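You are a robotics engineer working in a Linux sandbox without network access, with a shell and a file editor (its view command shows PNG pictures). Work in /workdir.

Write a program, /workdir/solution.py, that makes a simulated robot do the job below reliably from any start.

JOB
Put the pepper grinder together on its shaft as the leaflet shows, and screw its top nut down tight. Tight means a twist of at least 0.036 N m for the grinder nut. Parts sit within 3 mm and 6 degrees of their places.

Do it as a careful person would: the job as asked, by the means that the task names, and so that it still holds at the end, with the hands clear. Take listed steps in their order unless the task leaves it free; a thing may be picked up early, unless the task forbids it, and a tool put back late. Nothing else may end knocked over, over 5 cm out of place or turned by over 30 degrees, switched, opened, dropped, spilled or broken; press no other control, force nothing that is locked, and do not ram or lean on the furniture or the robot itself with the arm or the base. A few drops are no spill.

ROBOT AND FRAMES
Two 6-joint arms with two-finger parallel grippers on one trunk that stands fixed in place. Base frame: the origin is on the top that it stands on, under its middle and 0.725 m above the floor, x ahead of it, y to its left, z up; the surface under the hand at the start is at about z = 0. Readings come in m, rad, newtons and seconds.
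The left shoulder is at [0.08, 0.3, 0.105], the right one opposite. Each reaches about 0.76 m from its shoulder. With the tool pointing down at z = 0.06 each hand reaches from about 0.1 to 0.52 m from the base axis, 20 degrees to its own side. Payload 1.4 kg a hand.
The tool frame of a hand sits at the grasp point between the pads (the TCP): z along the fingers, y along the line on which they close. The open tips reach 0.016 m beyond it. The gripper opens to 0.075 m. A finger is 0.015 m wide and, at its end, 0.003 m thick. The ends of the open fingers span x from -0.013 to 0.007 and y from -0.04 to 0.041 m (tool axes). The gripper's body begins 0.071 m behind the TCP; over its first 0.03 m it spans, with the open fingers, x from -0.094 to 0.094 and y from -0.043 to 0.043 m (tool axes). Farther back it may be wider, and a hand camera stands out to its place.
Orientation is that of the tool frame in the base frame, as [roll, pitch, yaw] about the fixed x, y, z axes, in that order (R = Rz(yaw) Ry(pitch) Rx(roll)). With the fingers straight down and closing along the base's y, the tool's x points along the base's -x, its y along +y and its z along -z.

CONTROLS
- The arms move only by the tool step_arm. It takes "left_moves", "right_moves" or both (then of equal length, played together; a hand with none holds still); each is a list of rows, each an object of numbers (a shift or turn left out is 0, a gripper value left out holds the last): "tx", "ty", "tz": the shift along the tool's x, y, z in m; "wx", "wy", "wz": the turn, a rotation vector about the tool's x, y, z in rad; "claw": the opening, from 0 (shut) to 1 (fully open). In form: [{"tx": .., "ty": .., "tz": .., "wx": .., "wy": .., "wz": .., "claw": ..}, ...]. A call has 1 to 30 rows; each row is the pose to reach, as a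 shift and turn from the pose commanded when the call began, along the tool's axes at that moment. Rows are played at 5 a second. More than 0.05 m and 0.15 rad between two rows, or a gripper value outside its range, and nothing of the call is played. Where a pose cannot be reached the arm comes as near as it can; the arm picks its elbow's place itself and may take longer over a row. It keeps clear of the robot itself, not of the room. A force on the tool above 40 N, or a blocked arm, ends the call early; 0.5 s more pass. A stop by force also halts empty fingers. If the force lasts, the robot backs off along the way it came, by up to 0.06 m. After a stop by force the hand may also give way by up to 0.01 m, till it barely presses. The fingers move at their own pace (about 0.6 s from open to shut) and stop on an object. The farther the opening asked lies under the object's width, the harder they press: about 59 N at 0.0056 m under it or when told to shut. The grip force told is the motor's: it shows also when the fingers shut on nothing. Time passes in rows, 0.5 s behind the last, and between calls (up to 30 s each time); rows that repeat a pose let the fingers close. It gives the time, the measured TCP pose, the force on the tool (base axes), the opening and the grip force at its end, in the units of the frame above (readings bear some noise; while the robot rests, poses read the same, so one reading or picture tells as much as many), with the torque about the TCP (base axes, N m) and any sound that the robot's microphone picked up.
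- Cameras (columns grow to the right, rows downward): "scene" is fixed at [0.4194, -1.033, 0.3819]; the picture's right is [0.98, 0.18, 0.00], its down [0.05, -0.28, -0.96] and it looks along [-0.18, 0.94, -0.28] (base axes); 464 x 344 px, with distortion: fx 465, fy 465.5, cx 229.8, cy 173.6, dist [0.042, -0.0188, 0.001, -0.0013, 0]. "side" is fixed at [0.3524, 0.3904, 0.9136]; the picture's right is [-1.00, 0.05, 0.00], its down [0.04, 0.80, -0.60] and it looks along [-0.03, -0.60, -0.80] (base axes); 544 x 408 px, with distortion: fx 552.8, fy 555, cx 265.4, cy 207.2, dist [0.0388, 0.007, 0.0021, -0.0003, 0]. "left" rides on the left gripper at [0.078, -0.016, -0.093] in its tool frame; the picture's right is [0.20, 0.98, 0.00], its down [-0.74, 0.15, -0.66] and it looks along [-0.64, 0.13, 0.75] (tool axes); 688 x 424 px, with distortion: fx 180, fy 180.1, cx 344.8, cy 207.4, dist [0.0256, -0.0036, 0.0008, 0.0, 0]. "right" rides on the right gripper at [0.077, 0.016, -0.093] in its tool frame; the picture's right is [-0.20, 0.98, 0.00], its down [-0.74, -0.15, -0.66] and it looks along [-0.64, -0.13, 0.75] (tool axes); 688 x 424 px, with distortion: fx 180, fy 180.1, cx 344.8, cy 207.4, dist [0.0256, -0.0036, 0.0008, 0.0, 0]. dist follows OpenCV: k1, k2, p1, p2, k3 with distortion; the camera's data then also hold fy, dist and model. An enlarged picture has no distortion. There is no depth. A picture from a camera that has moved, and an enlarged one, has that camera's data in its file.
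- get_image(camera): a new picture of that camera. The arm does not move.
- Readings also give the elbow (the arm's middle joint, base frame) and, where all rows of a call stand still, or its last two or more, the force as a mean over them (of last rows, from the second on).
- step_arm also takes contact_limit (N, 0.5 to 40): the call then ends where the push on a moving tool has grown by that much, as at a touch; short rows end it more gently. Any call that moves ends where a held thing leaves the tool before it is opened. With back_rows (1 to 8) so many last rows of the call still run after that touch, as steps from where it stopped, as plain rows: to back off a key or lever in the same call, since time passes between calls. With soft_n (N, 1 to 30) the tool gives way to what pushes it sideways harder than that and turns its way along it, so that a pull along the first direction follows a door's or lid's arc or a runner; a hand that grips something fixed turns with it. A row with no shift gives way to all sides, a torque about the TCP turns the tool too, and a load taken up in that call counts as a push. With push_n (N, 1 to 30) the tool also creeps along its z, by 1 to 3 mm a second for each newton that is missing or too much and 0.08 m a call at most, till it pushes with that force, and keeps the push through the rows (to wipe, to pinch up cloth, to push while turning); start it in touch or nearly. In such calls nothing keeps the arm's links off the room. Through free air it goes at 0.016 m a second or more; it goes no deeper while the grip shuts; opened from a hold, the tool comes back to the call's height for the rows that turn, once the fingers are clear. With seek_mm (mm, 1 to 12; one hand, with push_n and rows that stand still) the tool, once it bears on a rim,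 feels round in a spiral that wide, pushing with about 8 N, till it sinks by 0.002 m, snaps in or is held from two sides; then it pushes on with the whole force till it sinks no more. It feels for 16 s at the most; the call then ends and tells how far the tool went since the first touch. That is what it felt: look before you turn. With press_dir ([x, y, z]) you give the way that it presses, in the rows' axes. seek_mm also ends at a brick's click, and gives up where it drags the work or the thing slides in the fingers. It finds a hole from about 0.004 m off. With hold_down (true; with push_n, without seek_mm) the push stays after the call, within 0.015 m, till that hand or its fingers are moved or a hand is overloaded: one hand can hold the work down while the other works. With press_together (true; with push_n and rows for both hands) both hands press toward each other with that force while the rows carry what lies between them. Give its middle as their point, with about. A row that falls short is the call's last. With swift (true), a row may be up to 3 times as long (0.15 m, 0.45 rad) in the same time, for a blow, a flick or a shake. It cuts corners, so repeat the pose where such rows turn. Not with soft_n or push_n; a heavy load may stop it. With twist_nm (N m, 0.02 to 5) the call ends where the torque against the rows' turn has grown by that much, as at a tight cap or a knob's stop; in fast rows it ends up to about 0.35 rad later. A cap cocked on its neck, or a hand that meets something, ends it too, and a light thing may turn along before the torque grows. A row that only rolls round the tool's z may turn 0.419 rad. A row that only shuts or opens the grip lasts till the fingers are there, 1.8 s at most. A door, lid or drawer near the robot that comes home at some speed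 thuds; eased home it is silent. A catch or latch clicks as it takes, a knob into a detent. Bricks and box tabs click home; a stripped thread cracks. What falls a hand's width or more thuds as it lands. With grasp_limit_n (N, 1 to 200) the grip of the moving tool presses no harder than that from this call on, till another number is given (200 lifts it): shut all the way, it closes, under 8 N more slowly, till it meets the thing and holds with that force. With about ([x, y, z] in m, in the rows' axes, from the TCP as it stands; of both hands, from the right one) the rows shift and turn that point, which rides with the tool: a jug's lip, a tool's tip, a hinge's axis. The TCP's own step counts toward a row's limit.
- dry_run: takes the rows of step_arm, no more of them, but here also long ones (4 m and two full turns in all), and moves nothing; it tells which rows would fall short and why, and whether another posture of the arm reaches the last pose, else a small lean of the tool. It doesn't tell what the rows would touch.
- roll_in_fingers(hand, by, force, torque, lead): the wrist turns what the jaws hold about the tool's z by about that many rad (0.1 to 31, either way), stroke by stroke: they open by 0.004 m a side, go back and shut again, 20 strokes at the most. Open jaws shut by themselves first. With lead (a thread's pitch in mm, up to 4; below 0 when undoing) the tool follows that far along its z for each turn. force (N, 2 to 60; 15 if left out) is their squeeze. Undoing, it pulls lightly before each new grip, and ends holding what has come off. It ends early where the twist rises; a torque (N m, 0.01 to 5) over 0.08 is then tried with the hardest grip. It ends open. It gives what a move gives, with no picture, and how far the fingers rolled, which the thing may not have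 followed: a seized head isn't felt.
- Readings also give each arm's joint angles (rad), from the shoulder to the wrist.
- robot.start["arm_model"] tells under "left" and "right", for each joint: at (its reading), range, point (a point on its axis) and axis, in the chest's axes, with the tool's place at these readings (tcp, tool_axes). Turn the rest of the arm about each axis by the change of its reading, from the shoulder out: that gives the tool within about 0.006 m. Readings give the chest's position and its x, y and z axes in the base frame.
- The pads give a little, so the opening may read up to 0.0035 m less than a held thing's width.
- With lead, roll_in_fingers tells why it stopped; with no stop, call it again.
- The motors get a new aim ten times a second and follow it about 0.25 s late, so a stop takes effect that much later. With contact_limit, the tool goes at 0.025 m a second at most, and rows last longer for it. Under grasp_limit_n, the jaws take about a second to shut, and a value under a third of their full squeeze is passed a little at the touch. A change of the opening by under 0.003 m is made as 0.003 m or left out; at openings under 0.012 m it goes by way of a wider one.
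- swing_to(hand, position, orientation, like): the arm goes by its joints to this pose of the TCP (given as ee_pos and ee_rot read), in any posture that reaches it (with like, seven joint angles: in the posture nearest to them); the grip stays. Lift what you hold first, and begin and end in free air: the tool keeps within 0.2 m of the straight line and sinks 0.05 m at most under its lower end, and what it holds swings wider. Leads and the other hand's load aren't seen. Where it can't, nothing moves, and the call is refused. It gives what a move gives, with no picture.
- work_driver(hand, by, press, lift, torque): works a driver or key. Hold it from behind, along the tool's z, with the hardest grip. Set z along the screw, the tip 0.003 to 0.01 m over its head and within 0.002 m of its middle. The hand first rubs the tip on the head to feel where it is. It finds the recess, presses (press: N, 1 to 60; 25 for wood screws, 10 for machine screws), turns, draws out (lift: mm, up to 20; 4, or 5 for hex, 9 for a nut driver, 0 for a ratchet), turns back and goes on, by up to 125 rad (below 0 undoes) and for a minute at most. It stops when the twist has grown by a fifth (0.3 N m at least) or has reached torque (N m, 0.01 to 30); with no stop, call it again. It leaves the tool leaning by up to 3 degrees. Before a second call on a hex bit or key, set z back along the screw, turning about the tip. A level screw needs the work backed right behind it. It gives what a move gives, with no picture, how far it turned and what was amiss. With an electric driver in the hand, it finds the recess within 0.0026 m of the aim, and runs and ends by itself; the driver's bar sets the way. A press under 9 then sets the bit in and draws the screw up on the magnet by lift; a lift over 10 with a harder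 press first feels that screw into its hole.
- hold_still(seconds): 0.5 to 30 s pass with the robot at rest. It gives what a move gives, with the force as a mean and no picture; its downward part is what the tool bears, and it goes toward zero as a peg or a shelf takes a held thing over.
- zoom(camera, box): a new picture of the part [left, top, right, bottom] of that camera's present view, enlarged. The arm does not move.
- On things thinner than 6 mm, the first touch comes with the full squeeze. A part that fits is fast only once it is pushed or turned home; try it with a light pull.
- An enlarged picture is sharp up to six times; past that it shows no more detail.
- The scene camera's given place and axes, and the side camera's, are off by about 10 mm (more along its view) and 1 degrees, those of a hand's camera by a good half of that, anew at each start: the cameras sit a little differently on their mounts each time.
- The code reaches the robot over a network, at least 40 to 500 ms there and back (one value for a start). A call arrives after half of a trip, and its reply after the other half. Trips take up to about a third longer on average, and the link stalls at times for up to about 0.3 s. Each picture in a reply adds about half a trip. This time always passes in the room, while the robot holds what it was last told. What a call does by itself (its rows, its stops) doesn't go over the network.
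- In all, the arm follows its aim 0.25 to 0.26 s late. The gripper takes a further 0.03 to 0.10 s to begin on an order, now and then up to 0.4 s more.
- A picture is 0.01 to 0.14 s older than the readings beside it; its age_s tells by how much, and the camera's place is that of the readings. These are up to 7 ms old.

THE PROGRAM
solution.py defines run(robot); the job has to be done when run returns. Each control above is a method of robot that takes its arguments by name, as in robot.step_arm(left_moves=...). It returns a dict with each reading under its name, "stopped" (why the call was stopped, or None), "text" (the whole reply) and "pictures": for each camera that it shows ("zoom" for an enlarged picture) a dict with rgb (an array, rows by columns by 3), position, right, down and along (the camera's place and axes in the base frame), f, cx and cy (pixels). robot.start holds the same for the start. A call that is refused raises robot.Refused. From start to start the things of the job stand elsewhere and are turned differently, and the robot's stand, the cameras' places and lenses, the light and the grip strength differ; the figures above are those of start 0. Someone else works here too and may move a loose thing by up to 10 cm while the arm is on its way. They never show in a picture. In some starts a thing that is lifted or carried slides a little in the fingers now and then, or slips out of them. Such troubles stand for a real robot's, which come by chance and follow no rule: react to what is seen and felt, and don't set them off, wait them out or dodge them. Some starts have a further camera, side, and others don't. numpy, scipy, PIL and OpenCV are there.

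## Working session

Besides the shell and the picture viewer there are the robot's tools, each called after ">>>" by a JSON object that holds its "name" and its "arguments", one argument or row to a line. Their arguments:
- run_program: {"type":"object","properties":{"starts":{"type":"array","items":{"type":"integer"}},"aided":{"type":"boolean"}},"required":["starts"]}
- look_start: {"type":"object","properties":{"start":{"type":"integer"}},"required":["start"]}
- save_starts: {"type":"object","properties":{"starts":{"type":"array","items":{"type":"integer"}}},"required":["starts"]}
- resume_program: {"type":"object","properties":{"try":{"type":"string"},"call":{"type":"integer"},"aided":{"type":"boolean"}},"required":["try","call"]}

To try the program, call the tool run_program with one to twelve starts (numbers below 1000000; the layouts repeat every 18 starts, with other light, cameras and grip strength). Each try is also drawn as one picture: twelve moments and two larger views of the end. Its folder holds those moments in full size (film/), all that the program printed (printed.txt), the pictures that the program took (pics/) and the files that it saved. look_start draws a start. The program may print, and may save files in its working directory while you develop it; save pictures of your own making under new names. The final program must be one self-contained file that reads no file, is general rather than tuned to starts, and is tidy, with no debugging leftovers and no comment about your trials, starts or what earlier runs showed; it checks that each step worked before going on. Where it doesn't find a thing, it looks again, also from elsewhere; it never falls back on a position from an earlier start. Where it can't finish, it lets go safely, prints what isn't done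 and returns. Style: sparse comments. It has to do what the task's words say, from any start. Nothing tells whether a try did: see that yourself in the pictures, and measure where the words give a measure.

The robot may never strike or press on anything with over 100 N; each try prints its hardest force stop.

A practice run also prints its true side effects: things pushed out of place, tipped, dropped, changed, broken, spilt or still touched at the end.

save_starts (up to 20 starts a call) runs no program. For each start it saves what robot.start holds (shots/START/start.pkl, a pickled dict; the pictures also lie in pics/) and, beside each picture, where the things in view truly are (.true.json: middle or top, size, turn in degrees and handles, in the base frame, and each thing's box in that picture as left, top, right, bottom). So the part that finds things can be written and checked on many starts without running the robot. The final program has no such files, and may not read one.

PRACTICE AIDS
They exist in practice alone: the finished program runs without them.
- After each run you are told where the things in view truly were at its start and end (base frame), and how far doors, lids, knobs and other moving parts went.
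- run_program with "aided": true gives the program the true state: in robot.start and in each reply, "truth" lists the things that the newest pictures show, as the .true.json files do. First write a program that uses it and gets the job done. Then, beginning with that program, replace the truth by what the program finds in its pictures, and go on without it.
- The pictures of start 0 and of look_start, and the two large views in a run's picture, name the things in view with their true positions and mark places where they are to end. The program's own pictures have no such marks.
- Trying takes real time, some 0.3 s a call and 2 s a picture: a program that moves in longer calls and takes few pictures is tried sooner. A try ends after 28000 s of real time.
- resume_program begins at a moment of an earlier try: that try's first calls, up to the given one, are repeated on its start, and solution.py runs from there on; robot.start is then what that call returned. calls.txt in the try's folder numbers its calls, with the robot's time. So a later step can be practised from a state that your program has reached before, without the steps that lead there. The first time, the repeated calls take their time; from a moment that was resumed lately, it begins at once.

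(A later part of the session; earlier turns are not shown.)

View /tmp/m.png

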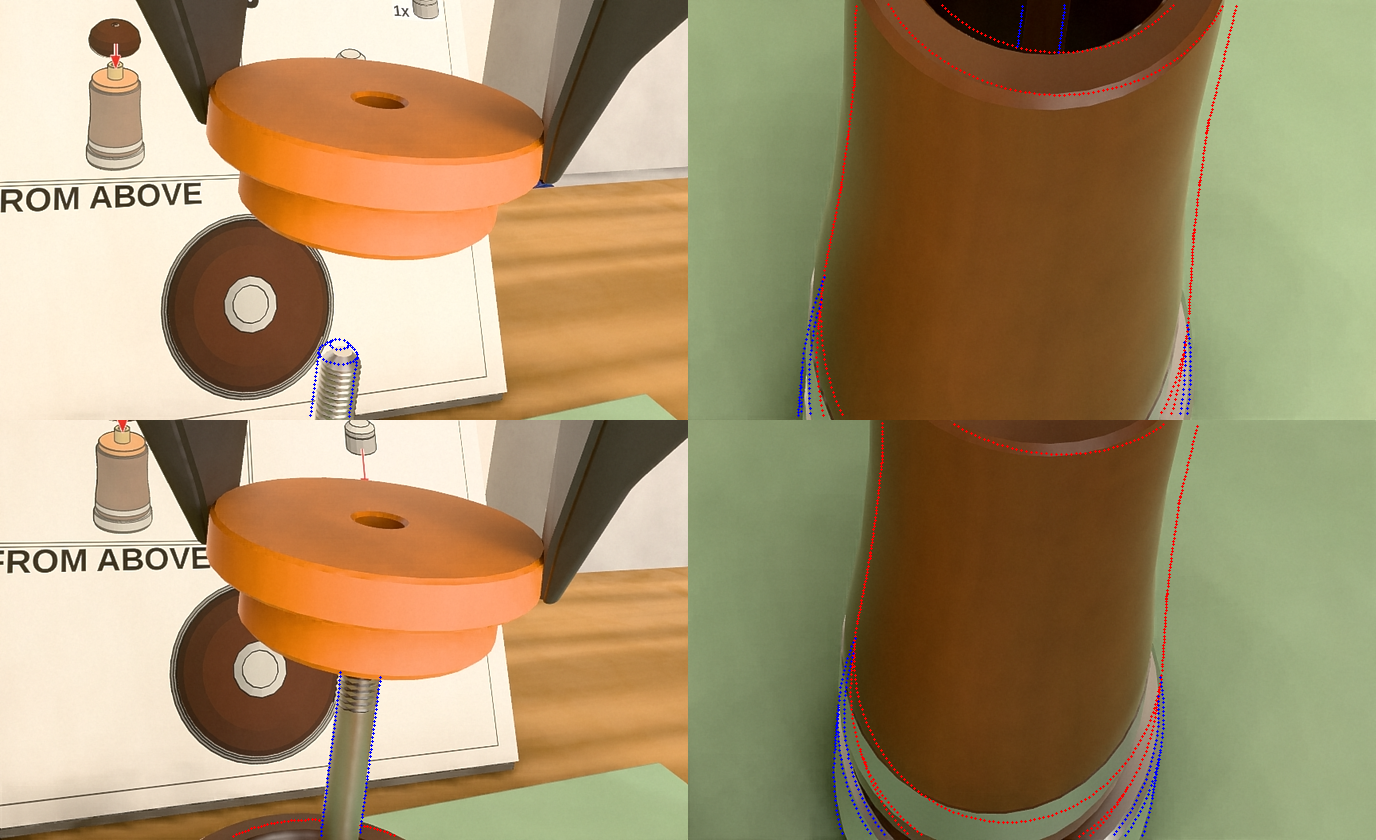

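```bash
cd /workdir && wc -l dev/src/* && cat dev/build.sh
```

```text
Foot is LOOSE (rubber pad 2mm, disc top z=.026). Cone grasp+in-hand fit work (run 009). lean>45 hides the disc from the camera.
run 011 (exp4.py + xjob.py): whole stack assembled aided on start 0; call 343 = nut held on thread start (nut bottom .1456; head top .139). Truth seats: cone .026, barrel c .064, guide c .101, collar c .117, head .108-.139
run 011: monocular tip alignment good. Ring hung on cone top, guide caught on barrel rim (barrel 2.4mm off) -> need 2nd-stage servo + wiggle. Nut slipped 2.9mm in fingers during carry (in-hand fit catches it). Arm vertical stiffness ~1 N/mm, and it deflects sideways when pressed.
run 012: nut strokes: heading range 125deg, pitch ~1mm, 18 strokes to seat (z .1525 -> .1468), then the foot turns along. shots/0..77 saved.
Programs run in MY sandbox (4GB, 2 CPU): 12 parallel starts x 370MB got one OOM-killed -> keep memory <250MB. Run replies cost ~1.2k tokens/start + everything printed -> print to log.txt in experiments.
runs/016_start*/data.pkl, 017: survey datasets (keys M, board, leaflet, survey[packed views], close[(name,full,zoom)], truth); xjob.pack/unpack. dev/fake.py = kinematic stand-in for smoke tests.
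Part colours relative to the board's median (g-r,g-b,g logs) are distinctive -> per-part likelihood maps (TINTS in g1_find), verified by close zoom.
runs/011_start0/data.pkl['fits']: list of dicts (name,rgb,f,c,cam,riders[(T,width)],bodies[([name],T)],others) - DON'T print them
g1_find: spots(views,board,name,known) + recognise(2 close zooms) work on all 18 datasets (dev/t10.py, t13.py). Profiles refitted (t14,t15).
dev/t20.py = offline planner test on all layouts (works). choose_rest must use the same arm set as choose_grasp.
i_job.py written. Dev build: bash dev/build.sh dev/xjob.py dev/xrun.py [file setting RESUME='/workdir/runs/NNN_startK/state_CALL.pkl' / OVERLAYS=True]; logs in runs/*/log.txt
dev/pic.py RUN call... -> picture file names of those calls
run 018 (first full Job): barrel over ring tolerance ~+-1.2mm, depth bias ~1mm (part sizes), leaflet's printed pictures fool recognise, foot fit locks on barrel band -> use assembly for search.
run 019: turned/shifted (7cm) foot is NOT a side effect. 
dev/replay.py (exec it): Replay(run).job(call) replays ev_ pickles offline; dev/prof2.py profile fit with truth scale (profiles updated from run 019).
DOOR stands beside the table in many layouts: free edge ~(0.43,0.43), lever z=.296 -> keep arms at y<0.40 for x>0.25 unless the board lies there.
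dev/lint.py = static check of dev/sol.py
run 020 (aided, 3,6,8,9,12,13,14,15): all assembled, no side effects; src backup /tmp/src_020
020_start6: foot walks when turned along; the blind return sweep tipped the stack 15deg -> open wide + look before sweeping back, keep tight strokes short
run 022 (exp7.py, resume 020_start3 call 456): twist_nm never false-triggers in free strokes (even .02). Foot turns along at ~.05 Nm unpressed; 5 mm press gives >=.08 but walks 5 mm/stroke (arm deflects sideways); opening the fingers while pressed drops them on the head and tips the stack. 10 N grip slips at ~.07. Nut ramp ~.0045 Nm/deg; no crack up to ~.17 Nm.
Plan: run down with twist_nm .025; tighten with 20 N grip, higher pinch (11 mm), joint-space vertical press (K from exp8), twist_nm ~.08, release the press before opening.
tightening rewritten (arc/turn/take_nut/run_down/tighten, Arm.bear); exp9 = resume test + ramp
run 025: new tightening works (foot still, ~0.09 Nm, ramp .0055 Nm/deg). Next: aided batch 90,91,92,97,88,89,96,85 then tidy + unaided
run 026 (aided 90,91,92,97,88,89,96,85): 7 ok; 96 failed (collar on table, arm stopped, phantom load loop); 92 two force stops; 85 setbacks. backup dev/bak/src_026
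after 026: find_fingers multi-start in depth (local minima caused 85/92/96 troubles), camera ball at nominal mount r22, finer approach sampling, settle/close_on stop handling, see_load pinched test, snags
also: raised grasp fallback, parking() away from next part, grids aligned with board
run 028 (aided 96,114,103,104,107,105,100,101): 7 ok; 103 failed: upside-down nut, no place to set down
after 028: lowered() lets parts drop a little when fingertips overshoot; third rest stage (upside down)
layout 6 cause: fingertips caught the board's edge on approach -> backed() now half steep; fall-short check
run 029 (aided 211,212,204,201,206,207,210,202): 8/8 ok; backup dev/bak/src_029
after 029: TINTS prototypes, vacant(), find ranks by tried, Job.seek falls back to shaft. dev/t42.py = spot ranking test
dev/exp10.py = forced drops experiment (run 030)
run 030 (3 forced drops each; 216,217,218,221,226 ok); 223 lying cone not tracked; 227 collar no grip + arm stops; 233 cone falsely measured on shaft
   104 dev/src/a_base.py
   154 dev/src/b_shapes.py
    62 dev/src/c_parts.py
   233 dev/src/d_vision.py
   235 dev/src/e_arm.py
    95 dev/src/f_space.py
    61 dev/src/g0_board.py
   119 dev/src/g1_find.py
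   406 dev/src/g_scene.py
   172 dev/src/h_plan.py
   428 dev/src/i_job.py
  2069 total
#!/bin/bash
# usage: build.sh [extra files appended]
cd /workdir; cat dev/src/*.py > dev/sol.py; cat dev/sol.py "$@" > solution.py
```

```bash
cd /workdir && cat dev/src/a_base.py dev/src/b_shapes.py dev/src/c_parts.py dev/src/d_vision.py
```

```text
"""Assembles the pepper grinder on its shaft and screws the nut tight.

The hand cameras find the board, calibrate the soft arms on its edges and locate each part by
fitting its outline. Lengths are in metres; poses are 4x4 matrices in the board-anchored base frame.
"""
import copy
from contextlib import suppress
from functools import cached_property

import cv2
import numpy as np
from scipy import ndimage
from scipy.sparse import csgraph
from scipy.spatial import ConvexHull
from scipy.spatial.transform import Rotation

MM = 1e-3
DEG = np.pi / 180
UP = np.array([0.0, 0.0, 1.0])


class Trouble(Exception):
    """A step that did not work out."""


def unit(v):
    v = np.asarray(v, float)
    return v / (np.linalg.norm(v, axis=-1, keepdims=True) + 1e-12)


def rot(v):
    return Rotation.from_rotvec(v).as_matrix()


def rotvec(R):
    return Rotation.from_matrix(R).as_rotvec()


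def about(axis, angles):
    """Rotations about the x, y or z axis (0, 1, 2)."""
    i, j = (axis + 1) % 3, (axis + 2) % 3
    R = np.zeros(np.shape(angles) + (3, 3))
    R[..., axis, axis] = 1
    R[..., i, i] = R[..., j, j] = np.cos(angles)
    R[..., j, i] = np.sin(angles)
    R[..., i, j] = -R[..., j, i]
    return R


def pose(R=np.eye(3), p=(0, 0, 0)):
    T = np.zeros(np.broadcast_shapes(np.shape(R)[:-2], np.shape(p)[:-1]) + (4, 4))
    T[..., :3, :3], T[..., :3, 3], T[..., 3, 3] = R, p, 1
    return T


def inv(T):
    R = np.swapaxes(T[..., :3, :3], -1, -2)
    return pose(R, -(R @ T[..., :3, 3:])[..., 0])


def apply(T, points):
    points = np.asarray(points, float)
    if T.ndim > 2 and points.ndim > 1:
        return points @ np.swapaxes(T[..., :3, :3], -1, -2) + T[..., None, :3, 3]
    return points @ np.swapaxes(T[..., :3, :3], -1, -2) + T[..., :3, 3]


def nudged(T, d):
    """T shifted by d[:3] and turned by d[3:] about its own origin, both in world axes."""
    return pose(rot(d[3:]) @ T[:3, :3], T[:3, 3] + d[:3])


def offset(T, origin):
    """The d for which nudged(origin, d) is T."""
    return np.r_[T[:3, 3] - origin[:3, 3], rotvec(T[:3, :3] @ origin[:3, :3].T)]


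def shifted(T, d):
    return pose(T[..., :3, :3], T[..., :3, 3] + d)


def turn_between(a, b):
    """The shortest rotation that takes direction a to direction b."""
    axis = np.cross(a, b)
    if np.linalg.norm(axis) < 1e-9:
        axis = np.cross(a, [0.6, 0.8, 0.0])
    return rot(unit(axis) * angle(a, b))


def angle(a, b):
    return float(np.arccos(np.clip(unit(a) @ unit(b), -1, 1)))


def heading(a):
    return np.array([np.cos(a), np.sin(a), 0.0])


def level_frame(axis):
    """The frame with this z axis and a level y axis."""
    return about(2, np.arctan2(axis[1], axis[0])) @ about(1, angle(axis, UP))


def spread(*sigmas):
    return np.diag(np.square(np.hstack(sigmas).astype(float)))


class Lathe:
    """A body of revolution about z. The profile (r, z in mm) runs outward from the bottom."""

    def __init__(self, profile, bands=()):
        self.profile = np.array(profile, float) * MM
        self.radius, self.height = self.profile.max(0)
        self.profile[:, 1] -= self.height / 2
        self.bound = np.hypot(self.radius, self.height / 2)
        self.step = np.roll(self.profile, -1, 0) - self.profile
        self.normal = unit(self.step[:, ::-1] * [1, -1])
        before = np.roll(self.normal, 1, 0)
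        self.bend = np.arctan2(before[:, 0] * self.normal[:, 1] - before[:, 1] * self.normal[:, 0],
                               (before * self.normal).sum(1))
        self.crease = np.abs(self.bend) > 32 * DEG
        self.crease[list(bands)] = True
        self.cell = 0.1 * MM
        self.corner = np.array([0, -self.height / 2 - MM])
        solid = np.zeros((int(self.height / self.cell) + 21, int(self.radius / self.cell) + 11), np.uint8)
        cv2.fillPoly(solid, [np.round((self.profile - self.corner) / self.cell).astype(np.int32)], 1)
        self.solid = cv2.erode(solid, np.ones((5, 5), np.uint8)) > 0

    def contains(self, points):
        r = np.hypot(points[..., 0], points[..., 1]) / self.cell
        z = (points[..., 2] - self.corner[1]) / self.cell
        rows, columns = self.solid.shape
        return self.solid[np.clip(z + 0.5, 0, rows - 1).astype(int), np.clip(r + 0.5, 0, columns - 1).astype(int)]

    def distance(self, points):
        out = np.hypot(points[..., 0], points[..., 1]) - self.radius
        over = np.abs(points[..., 2]) - self.height / 2
        return np.hypot(np.maximum(out, 0), np.maximum(over, 0)) + np.minimum(np.maximum(out, over), 0)

    def hides(self, points, eye):
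        ray = unit(eye - points)
        a = (ray[:, :2] ** 2).sum(1) + 1e-12
        b = (ray[:, :2] * points[:, :2]).sum(1) / a
        reach = b * b - ((points[:, :2] ** 2).sum(1) - self.radius ** 2) / a
        root = np.sqrt(np.maximum(reach, 0))
        ends = (np.array([-0.5, 0.5]) * self.height - points[:, 2:]) / (ray[:, 2:] + 1e-12)
        near = np.maximum(np.maximum(-b - root, ends.min(1)), 0)
        far = np.minimum(np.minimum(root - b, ends.max(1)), np.linalg.norm(eye - points, axis=1))
        t = near[:, None] + (far - near)[:, None] * np.linspace(0.01, 0.99, 40)
        return (far > near) & self.contains(points[:, None] + t[..., None] * ray[:, None]).any(1)

    def edges(self, eye, gap):
        """Points, tangents and outward normals (zero on creases) of the edges seen from eye."""
        rho, facing = np.hypot(eye[0], eye[1]) + 1e-9, np.arctan2(eye[1], eye[0])
        (r, z), (nr, nz) = self.profile.T, self.normal.T
        limb = (nr * r + nz * (z - eye[2])) / (rho * np.where(np.abs(nr) < 1e-9, 1e-9, nr))
        counts = np.where(r > 0, np.maximum(np.round(2 * np.pi * r / gap), 8), 0).astype(int)
        i = np.repeat(np.arange(len(r)), counts)
        a = np.hstack([(np.arange(n) + 0.5) * 2 * np.pi / max(n, 1) for n in counts])
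        front = [nr[k] * (rho * np.cos(a) - r[k]) + nz[k] * (eye[2] - z[k]) > 0 for k in (i - 1, i)]
        rim = (front[0] != front[1]) & (self.bend[i] > 0)
        keep = rim | (front[0] & front[1] & self.crease[i])
        i, a, rim = i[keep], a[keep], rim[keep]
        sides = np.flatnonzero((nr > 0.05) & (np.abs(limb) < 1) & (r + self.step[:, 0] / 2 > 0))
        counts = np.round(np.linalg.norm(self.step[sides], axis=1) / gap).astype(int)
        j = np.tile(np.repeat(sides, counts), 2)
        along = np.tile(np.hstack([(np.arange(n) + 0.5) / max(n, 1) for n in counts] + [[]]), 2)
        b = np.arccos(limb[j]) * np.repeat([1, -1], len(j) // 2)

        def spun(rz, turn):
            return np.c_[rz[:, :1] * np.c_[np.cos(turn + facing), np.sin(turn + facing)], rz[:, 1]]

        points = np.r_[spun(self.profile[i], a), spun(self.profile[j] + along[:, None] * self.step[j], b)]
        tangents = np.r_[spun(np.tile([1.0, 0], (len(i), 1)), a + np.pi / 2), spun(unit(self.step[j]), b)]
        outward = np.r_[spun((self.normal[i] + self.normal[i - 1]) * rim[:, None], a), spun(self.normal[j], b)]
        seen = ~self.hides(points, eye)
        return points[seen], tangents[seen], outward[seen]


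class Hull:
    """A convex body, given by its corners."""

    def __init__(self, corners):
        self.corners = np.array(corners, float)
        hull = ConvexHull(self.corners)
        self.planes = np.unique(hull.equations.round(7), axis=0)
        lines = [(np.delete(hull.simplices[f], k), f, g) for f, row in enumerate(hull.neighbors)
                 for k, g in enumerate(row) if f < g and hull.equations[f, :3] @ hull.equations[g, :3] < 0.9999]
        self.ends = self.corners[[line[0] for line in lines]]
        self.faces = hull.equations[[line[1:] for line in lines]]

    def distance(self, points):
        return (points @ self.planes[:, :3].T + self.planes[:, 3]).max(-1)

    def hides(self, points, eye):
        a = points @ self.planes[:, :3].T + self.planes[:, 3] + 0.2 * MM
        b = eye @ self.planes[:, :3].T + self.planes[:, 3] + 0.2 * MM
        t = a / np.where(np.abs(a - b) < 1e-12, 1e-12, a - b)
        enter, leave = np.where(a > 0, t, 0).max(-1), np.where(b > 0, t, 1).min(-1)
        return (enter < leave) & ~((a > 0) & (b > 0)).any(-1)

    def edges(self, eye, gap):
        front = self.faces[..., :3] @ eye + self.faces[..., 3] > 0
        rim = np.flatnonzero(front[:, 0] != front[:, 1])
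        span = self.ends[:, 1] - self.ends[:, 0]
        counts = np.round(np.linalg.norm(span[rim], axis=1) / gap).astype(int)
        i = np.repeat(rim, counts)
        along = np.hstack([(np.arange(n) + 0.5) / max(n, 1) for n in counts] + [[]])
        return self.ends[i, 0] + along[:, None] * span[i], unit(span[i]), self.faces[i, :, :3].sum(1)


class Placed:
    """A shape at the pose T."""

    def __init__(self, shape, T):
        self.shape, self.T, self.back = shape, T, inv(T)

    def hides(self, points, eye):
        return self.shape.hides(apply(self.back, points), apply(self.back, eye))

    def edges(self, eye, gap):
        points, tangents, outward = self.shape.edges(apply(self.back, eye), gap)
        return apply(self.T, points), tangents @ self.back[:3, :3], outward @ self.back[:3, :3]


class Union:
    """Several shapes in one frame; only the first `drawn` of them have edges."""

    def __init__(self, pieces, drawn=None):
        self.pieces, self.drawn = pieces, drawn

    def distance(self, points):
        return np.min([piece.distance(points) for piece in self.pieces], 0)

    def hides(self, points, eye):
        return np.any([piece.hides(points, eye) for piece in self.pieces], 0)

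    def edges(self, eye, gap):
        found = [np.vstack(x) for x in zip(*(p.edges(eye, gap) for p in self.pieces[:self.drawn]))]
        seen = ~self.hides(found[0], eye)
        return [x[seen] for x in found]


class Balls:
    def __init__(self, centres, radii):
        self.centres, self.radii = centres, radii

    def distance(self, points):
        squares = (points ** 2).sum(-1)[..., None] + (self.centres ** 2).sum(1) - 2 * points @ self.centres.T
        return (np.sqrt(np.maximum(squares, 0)) - self.radii).min(-1)

    def hides(self, points, eye):
        ray, to = (eye - points)[..., None, :], self.centres - points[..., None, :]
        t = np.clip((to * ray).sum(-1) / (ray * ray).sum(-1), 0, 1)
        return (np.linalg.norm(to - t[..., None] * ray, axis=-1) < self.radii).any(-1)


def box(xs, ys, zs):
    return [(x, y, z) for x in xs for y in ys for z in zs]


SHAPES = {
    "cone": Lathe([(3.54, 0), (12, 0), (12, 8), (9, 19), (3.54, 19)]),
    "ring": Lathe([(13.8, 0), (17.6, 0), (18.75, 1.15), (18.75, 15.82), (17.6, 16.97), (13.8, 16.97), (12.62, 15.82),
                   (12.62, 1.15)]),
    "barrel": Lathe([(20.2, 0), (25.87, 0), (27.19, 4.75), (27.1, 11.96), (25.8, 27.2), (25.37, 37.7), (25.14, 49.25),
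                     (26.24, 69.8), (25.24, 74.75), (20.2, 74.8)], bands=(2, 3)),
    "guide": Lathe([(3.4, 0), (17.6, 0), (18.7, 1.1), (18.7, 9.45), (23.88, 9.45), (23.88, 15.3), (23.3, 15.9), (3.4, 15.9)]),
    "collar": Lathe([(4.0, 0), (7.3, 0), (7.86, 0.55), (7.86, 15.35), (7.3, 15.9), (4.0, 15.9), (3.35, 15.25), (3.35, 0.65)]),
    "head": Lathe([(8.5, 0), (22, 0), (25.8, 4.75), (26.9, 11.4), (24.95, 20.6), (18.9, 27.6), (11, 30.7), (3.25, 30.8),
                   (3.25, 16), (8.5, 16)]),
    "nut": Lathe([(3.2, 0), (8.9, 0), (8.9, 10.4), (8.9, 13.4), (5.9, 16.4), (0, 16.4), (0, 12), (3.2, 12)], bands=(2,)),
    "foot": Lathe([(0, 0), (28, 0), (28, 2), (29, 2), (29, 13), (28, 14), (2.95, 14), (2.95, 134.5), (1.4, 136), (0, 136)]),
}

ORDER = ("cone", "ring", "barrel", "guide", "collar", "head", "nut")
DISC = Lathe([(0, 0), (29, 0), (29, 14), (0, 14)])
SHAFT = Lathe([(0, 0), (3, 0), (3, 136), (0, 136)])
# How high above the foot's underside each part's underside sits, and where along the part it is held.
SEAT = dict(cone=0.0141, ring=0.014, barrel=0.0141, guide=0.08, collar=0.0959, head=0.096, nut=0.1274)
HELD_AT = dict(cone=0.0078, ring=0.0084, barrel=0.032, guide=0.0135, collar=0.008, head=0.011, nut=0.0082)

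BOARD_TOP = 0.012
BOARD_HALF = np.array([0.22, 0.15])
BOARD = Hull(box((-0.22, 0.22), (-0.15, 0.15), (0.0015, 0.0105))
             + box((-0.2185, 0.2185), (-0.1485, 0.1485), (0, BOARD_TOP)))
SHEET = Hull(box((-0.21, 0.21), (0,), (0,)) + box((-0.21, 0.21), (0.146,), (0.265,))
             + box((-0.21, 0.21), (0.148,), (0.264,)) + box((-0.21, 0.21), (0.002,), (0,)))
LEAFLET = Hull(box((-0.21, 0.21), (0, 0.193), (0,)) + box((-0.21, 0.21), (0.144, 0.15), (0.265,)))

# A finger's cross-sections in the tool frame, in mm: z, its back edge's x, its thickness.
FINGER = np.array([(16, -5, 3), (-10, -28, 7), (-29, -52, 14), (-40, -93, 18), (-48, -93, 21), (-70, -93, 21)]) * MM
FINGER_FRONT = 6.5 * MM
FINGERTIP = np.array([(FINGER_FRONT, 0, 0.016), (-0.005, 0, 0.016)])
OPENING = 0.075
PINCH = np.array([0.002, 0, 0.0125])
PALM = Hull(box((-0.094, 0.008), (-0.043, 0.043), (-0.062, -0.2)))


def gripper_shape(width, grow=0.0):
    pieces = [Hull([corner for z, back, thick in FINGER[k:k + 2]
                    for corner in box((back - grow, FINGER_FRONT + grow),
                                      side * (width / 2 + np.array([-grow / 3, thick + grow])), (z + grow,))])
              for k in range(len(FINGER) - 1) for side in (-1, 1)]
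    return Union(pieces + [PALM], drawn=2)


def finger_balls():
    """Balls (x, distance from the inner face, z, radius) that fill a finger."""
    balls = []
    for z in np.array([14.5, 11, 7, 2, -4, -11, -19, -28, -38, -50, -62]) * MM:
        back, thick = (np.interp(-z, -FINGER[:, 0], FINGER[:, k]) for k in (1, 2))
        r = thick / 2
        count = int(np.ceil((FINGER_FRONT - back - 2 * r) / max(2.2 * r, 0.007))) + 1
        balls += [(x, r, z, r) for x in np.linspace(back + r, FINGER_FRONT - r, count)]
    return np.array(balls)


FINGER_BALLS = finger_balls()
PALM_BALLS = np.array([(*p, 0.016) for p in box(np.linspace(-0.079, -0.008, 5), np.linspace(-0.028, 0.028, 4), (-0.08,))]
                      + [(-0.044, 0, z, 0.032) for z in (-0.11, -0.135, -0.165)] + [(-0.082, 0, -0.1, 0.018)])


class Estimate:
    """A pose with the covariance of its offset."""

    def __init__(self, T, cov=None, shape=None):
        self.T, self.cov, self.shape = T, cov, shape

    @property
    def at(self):
        return self.T[:3, 3]

    @property
    def axis(self):
        return self.T[:3, 2]

    def copy(self, cov=None):
        return Estimate(self.T, self.cov if cov is None else cov, self.shape)


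def camera_pose(picture):
    axes = np.array([picture["right"], picture["down"], picture["along"]]).T
    return pose(Rotation.from_matrix(axes).as_matrix(), picture["position"])


def sample(image, pixels):
    flat = pixels.reshape(-1, pixels.shape[-2], 2).astype(np.float32)
    values = cv2.remap(image, flat, None, cv2.INTER_LINEAR, borderMode=cv2.BORDER_REPLICATE)
    return values.reshape(pixels.shape[:-1] + image.shape[2:])


class View:
    """An undistorted picture, its camera and what may block its sight; riders are given in the camera's frame."""

    def __init__(self, picture, camera, blockers=(), riders=()):
        self.camera, self.blockers, self.riders = camera, list(blockers), list(riders)
        self.f = np.array([picture["f"], picture.get("fy", picture["f"])], float)
        self.c = np.array([picture["cx"], picture["cy"]], float) - 0.5
        self.rgb = np.ascontiguousarray(picture["rgb"], np.uint8)
        self.size = np.array(self.rgb.shape[1::-1])
        self.bulge = 0.0
        if picture.get("dist") is not None:
            self.bulge = max(picture["dist"][0], 0)
            K = np.array([[self.f[0], 0, self.c[0]], [0, self.f[1], self.c[1]], [0, 0, 1]])
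            maps = cv2.initUndistortRectifyMap(K, np.array(picture["dist"], float), None, K,
                                               tuple(self.size), cv2.CV_32FC1)
            self.rgb = cv2.remap(self.rgb, *maps, cv2.INTER_CUBIC, borderMode=cv2.BORDER_REPLICATE)
        root = np.sqrt(cv2.GaussianBlur(self.rgb.astype(np.float32), (0, 0), 0.8) / 255 + 0.02)
        light = root.mean(2, keepdims=True)
        self.tones = np.dstack([light, 2 * (root - light)])
        self.green = np.log(root[..., 1:2] / root[..., :1])

    def reduced(self, factor):
        rgb = cv2.resize(self.rgb, None, fx=factor, fy=factor, interpolation=cv2.INTER_AREA)
        (f, fy), (cx, cy) = self.f * factor, (self.c + 0.5) * factor
        return View(dict(rgb=rgb, f=f, fy=fy, cx=cx, cy=cy), self.camera, self.blockers, self.riders)

    def project(self, points):
        local = apply(inv(self.camera.T), points)
        return self.c + self.f * local[..., :2] / np.maximum(local[..., 2:], 1e-3)

    def rays(self, pixels):
        flat = (np.asarray(pixels, float) - self.c) / self.f
        return unit(np.concatenate([flat, np.ones_like(flat[..., :1])], -1) @ self.camera.T[:3, :3].T)

    def shows(self, points, border=3):
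        pixels = self.project(points) - self.c
        pixels = self.c + pixels * (1 + self.bulge * ((pixels / self.f) ** 2).sum(-1, keepdims=True))
        seen = ((pixels > border) & (pixels < self.size - 1 - border)).all(-1)
        return seen & ((points - self.camera.at) @ self.camera.axis > 0.02)

    def scale(self, point):
        """Pixels per metre at that point."""
        return self.f[0] / max((point - self.camera.at) @ self.camera.axis, 0.03)

    def unblocked(self, points, others):
        seen = self.shows(points)
        for other in [*others, *(Estimate(self.camera.T @ r.T, None, r.shape) for r in self.riders)]:
            back = inv(other.T)
            if seen.any():
                seen[seen] = ~other.shape.hides(apply(back, points[seen]), apply(back, self.camera.at))
        return seen

    def outline(self, body, others=(), gap=4.0):
        """The visible edges of a body: points in space, their pixels and the normals there."""
        eye = apply(inv(body.T), self.camera.at)
        points, tangents, outward = body.shape.edges(eye, gap / self.scale(body.at))
        points, R = apply(body.T, points), body.T[:3, :3]
        seen = self.unblocked(points, [b for b in (*others, *self.blockers) if b is not body])
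        points, tangents, outward = points[seen], tangents[seen] @ R.T, outward[seen] @ R.T
        pixels = self.project(points)
        normals = unit(self.project(points + 1e-4 * tangents) - pixels)[:, ::-1] * [1, -1]
        side = ((self.project(points + 1e-4 * outward) - pixels) * normals).sum(1)
        return points, pixels, normals * np.where(side < 0, -1, 1)[:, None]

    def slopes(self, points, normals):
        """How far each point's pixel goes along its normal as the point moves along the world's axes."""
        local = apply(inv(self.camera.T), points)
        slope = normals * self.f / local[:, 2:]
        return np.c_[slope, -(slope * local[:, :2]).sum(1) / local[:, 2]] @ self.camera.T[:3, :3].T

    @cached_property
    def edge_maps(self):
        """For eight directions, how clear an edge lies near each pixel."""
        gx, gy = (cv2.Sobel(self.tones, cv2.CV_32F, k, 1 - k, scale=1 / 8) for k in (1, 0))
        xx, xy, yy = (cv2.GaussianBlur((a * b).sum(2), (0, 0), 0.7) for a, b in ((gx, gx), (gx, gy), (gy, gy)))
        turns = np.arange(8, dtype=np.float32) * np.pi / 8
        across = [np.sqrt(np.abs(xx * np.cos(a) ** 2 + xy * np.sin(2 * a) + yy * np.sin(a) ** 2)) for a in turns]
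        net = [np.maximum(across[k] - 2 * across[k - 4] - 0.002, 0) for k in range(8)]
        near = [cv2.GaussianBlur(cv2.dilate(n / (n + 0.012), np.ones((3, 3))), (0, 0), 1.0) for n in net]
        return (255 * np.array(near)).astype(np.uint8)

    def clarity(self, pixels, normals):
        """How clear an edge with these normals lies near each pixel (0 to 1)."""
        bins = np.round(np.arctan2(normals[..., 1], normals[..., 0]) * 8 / np.pi).astype(int) % 8
        x, y = np.moveaxis(np.clip(np.round(pixels), 0, self.size - 1).astype(int), -1, 0)
        return self.edge_maps[bins, y, x] / np.float32(255)

    def matches(self, pixels, normals, reach):
        """How well an outline lies on edges after each shift within reach; no direction outweighs the others."""
        maps = np.pad(self.edge_maps, ((0, 0), (reach, reach), (reach, reach)))
        bins = np.round(np.arctan2(normals[:, 1], normals[:, 0]) * 8 / np.pi).astype(int) % 8
        weights = np.float32(1 / np.maximum(np.bincount(bins, minlength=8), len(bins) / 6 + 1))[bins]
        score = np.zeros((2 * reach + 1,) * 2, np.float32)
        for k, weight, (x, y) in zip(bins, weights, np.round(pixels).astype(int)):
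            score += weight * maps[k, y:y + 2 * reach + 1, x:x + 2 * reach + 1]
        return score / (255 * weights.sum() + 1e-6)

    def colours(self, points):
        """The logarithms of green over red, of green over blue and of green itself where these points show."""
        r, g, b = np.moveaxis(np.log(sample(cv2.blur(self.rgb, (2, 2)), self.project(points) + 0.5) + np.float32(5)), -1, 0)
        return np.stack([g - r, g - b, g], -1)

    def contrast(self, pixels, normals, reach, green):
        """How strongly an edge shows at each step along the normals; with green, only one that ends it."""
        steps = np.arange(-reach - 1.5, reach + 1.6, 0.5)
        line = pixels[:, None] + steps[:, None] * normals[:, None]
        aside = normals[:, None, ::-1] * [1.5, -1.5]
        left, middle, right = (sample(self.green if green else self.tones, line + k * aside) for k in (-1, 0, 1))
        mean = (left + middle + right) / 3
        fall = (mean[:, :-4] - mean[:, 4:]) / 2
        across = fall[..., 0] if green else np.linalg.norm(fall, axis=2)
        along = np.linalg.norm(left - right, axis=2)[:, 2:-2] / 3
        return steps[2:-2], across, along

    def find_edges(self, pixels, normals, reach, green=False):
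        """The shift to the likeliest edge along each normal, and how clear that edge is (0 to 1)."""
        steps, across, along = self.contrast(pixels, normals, reach, green)
        before, here, after = across[:, :-2], across[:, 1:-1], across[:, 2:]
        net = np.maximum(here - 1.5 * along[:, 1:-1] - 0.002, 0)
        clear = net / (net + 0.008) * ((here >= before) & (here > after))
        best = (clear * np.exp(-0.7 * (steps[1:-1] / reach) ** 2)).argmax(1)
        pick = (np.arange(len(best)), best)
        fine = (after - before)[pick] / np.maximum((2 * here - before - after)[pick], 1e-9) / 4
        return steps[1:-1][best] + np.clip(fine, -0.25, 0.25), clear[pick]


def search(view, body, others=()):
    """Shifts body and camera, within their covariances, till the outline lies best on the picture's edges."""
    points, pixels, normals = view.outline(body, others)
    if len(points) < 8:
        return
    middle = points.mean(0)
    slope = view.slopes(np.tile(middle, (2, 1)), np.eye(2))
    free = [(e, sign * np.c_[slope, np.cross(middle - e.at, slope)])
            for e, sign in ((body, 1), (view.camera, -1)) if e.cov is not None]
    play = sum(J @ e.cov @ J.T for e, J in free) + 9 * np.eye(2)
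    reach = int(min(3.5 * np.sqrt(play.diagonal().max()), 150))
    shifts = np.dstack(np.meshgrid(*[np.arange(-reach, reach + 1)] * 2))
    score = view.matches(pixels, normals, reach) - 0.008 * ((shifts @ np.linalg.inv(play)) * shifts).sum(2)
    best = shifts[np.unravel_index(score.argmax(), score.shape)]
    for e, J in free:
        e.T = nudged(e.T, e.cov @ J.T @ np.linalg.solve(play, best))


def fit(views, bodies, reaches=(6, 4, 3, 2, 2), others=()):
    """Moves cameras and bodies, each within its covariance, till the outlines lie on the edges."""
    free = [e for e in dict.fromkeys([v.camera for v in views] + list(bodies)) if e.cov is not None]
    slot = {e: slice(6 * k, 6 * k + 6) for k, e in enumerate(free)}
    origin = [e.T for e in free]
    prior = np.zeros((6 * len(free),) * 2)
    for e in free:
        prior[slot[e], slot[e]] = np.linalg.inv(e.cov + spread([1e-5] * 6))
    information = prior
    for reach in reaches:
        rows, shifts, weights = [], [], []
        for view in views:
            for body in bodies:
                points, pixels, normals = view.outline(body, (*bodies, *others))
                if len(points) < 4:
                    continue
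                shift, clear = view.find_edges(pixels, normals, reach, body.shape is BOARD)
                slope = view.slopes(points, normals)
                J = np.zeros((len(points), len(prior)))
                for e, sign in ((body, 1), (view.camera, -1)):
                    if e in slot:
                        J[:, slot[e]] = sign * np.c_[slope, np.cross(points - e.at, slope)]
                rows.append(J)
                shifts.append(shift)
                weights.append(clear ** 2 * min(1, 40 / len(points)) / 0.4 ** 2)
        if not rows:
            break
        J, shift, weight = np.vstack(rows), np.hstack(shifts), np.hstack(weights)
        pull = prior @ np.hstack([offset(T, e.T) for T, e in zip(origin, free)])
        step = np.zeros(len(prior))
        for width in np.geomspace(reach, max(reach / 5, 0.5), 5):
            robust = weight / (1 + ((shift - J @ step) / width) ** 2) ** 2
            information = prior + (J.T * robust) @ J
            step = np.linalg.solve(information, pull + J.T @ (robust * shift))
        for e in free:
            e.T = nudged(e.T, step[slot[e]])
    cov = np.linalg.inv(information)
    for e in free:
        e.cov = cov[slot[e], slot[e]]


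def follow(view, body, cov, others=()):
    """Finds a body near where it was, taking the camera's pose as given. Returns its support."""
    view = copy.copy(view)
    view.camera = Estimate(view.camera.T)
    body.cov = cov
    search(view, body, others)
    fit([view], [body], (6, 4, 3, 2, 2), others)
    return support(view, body, others)[0]


def support(view, body, others=()):
    """The share of a body's visible edges that the picture bears out, and their number."""
    points, pixels, normals = view.outline(body, others)
    if len(points) < 4:
        return 0.0, 0
    shift, clear = view.find_edges(pixels, normals, 2, body.shape is BOARD)
    return float((clear * np.exp(-(shift / 1.5) ** 4)).mean()), len(points)
```

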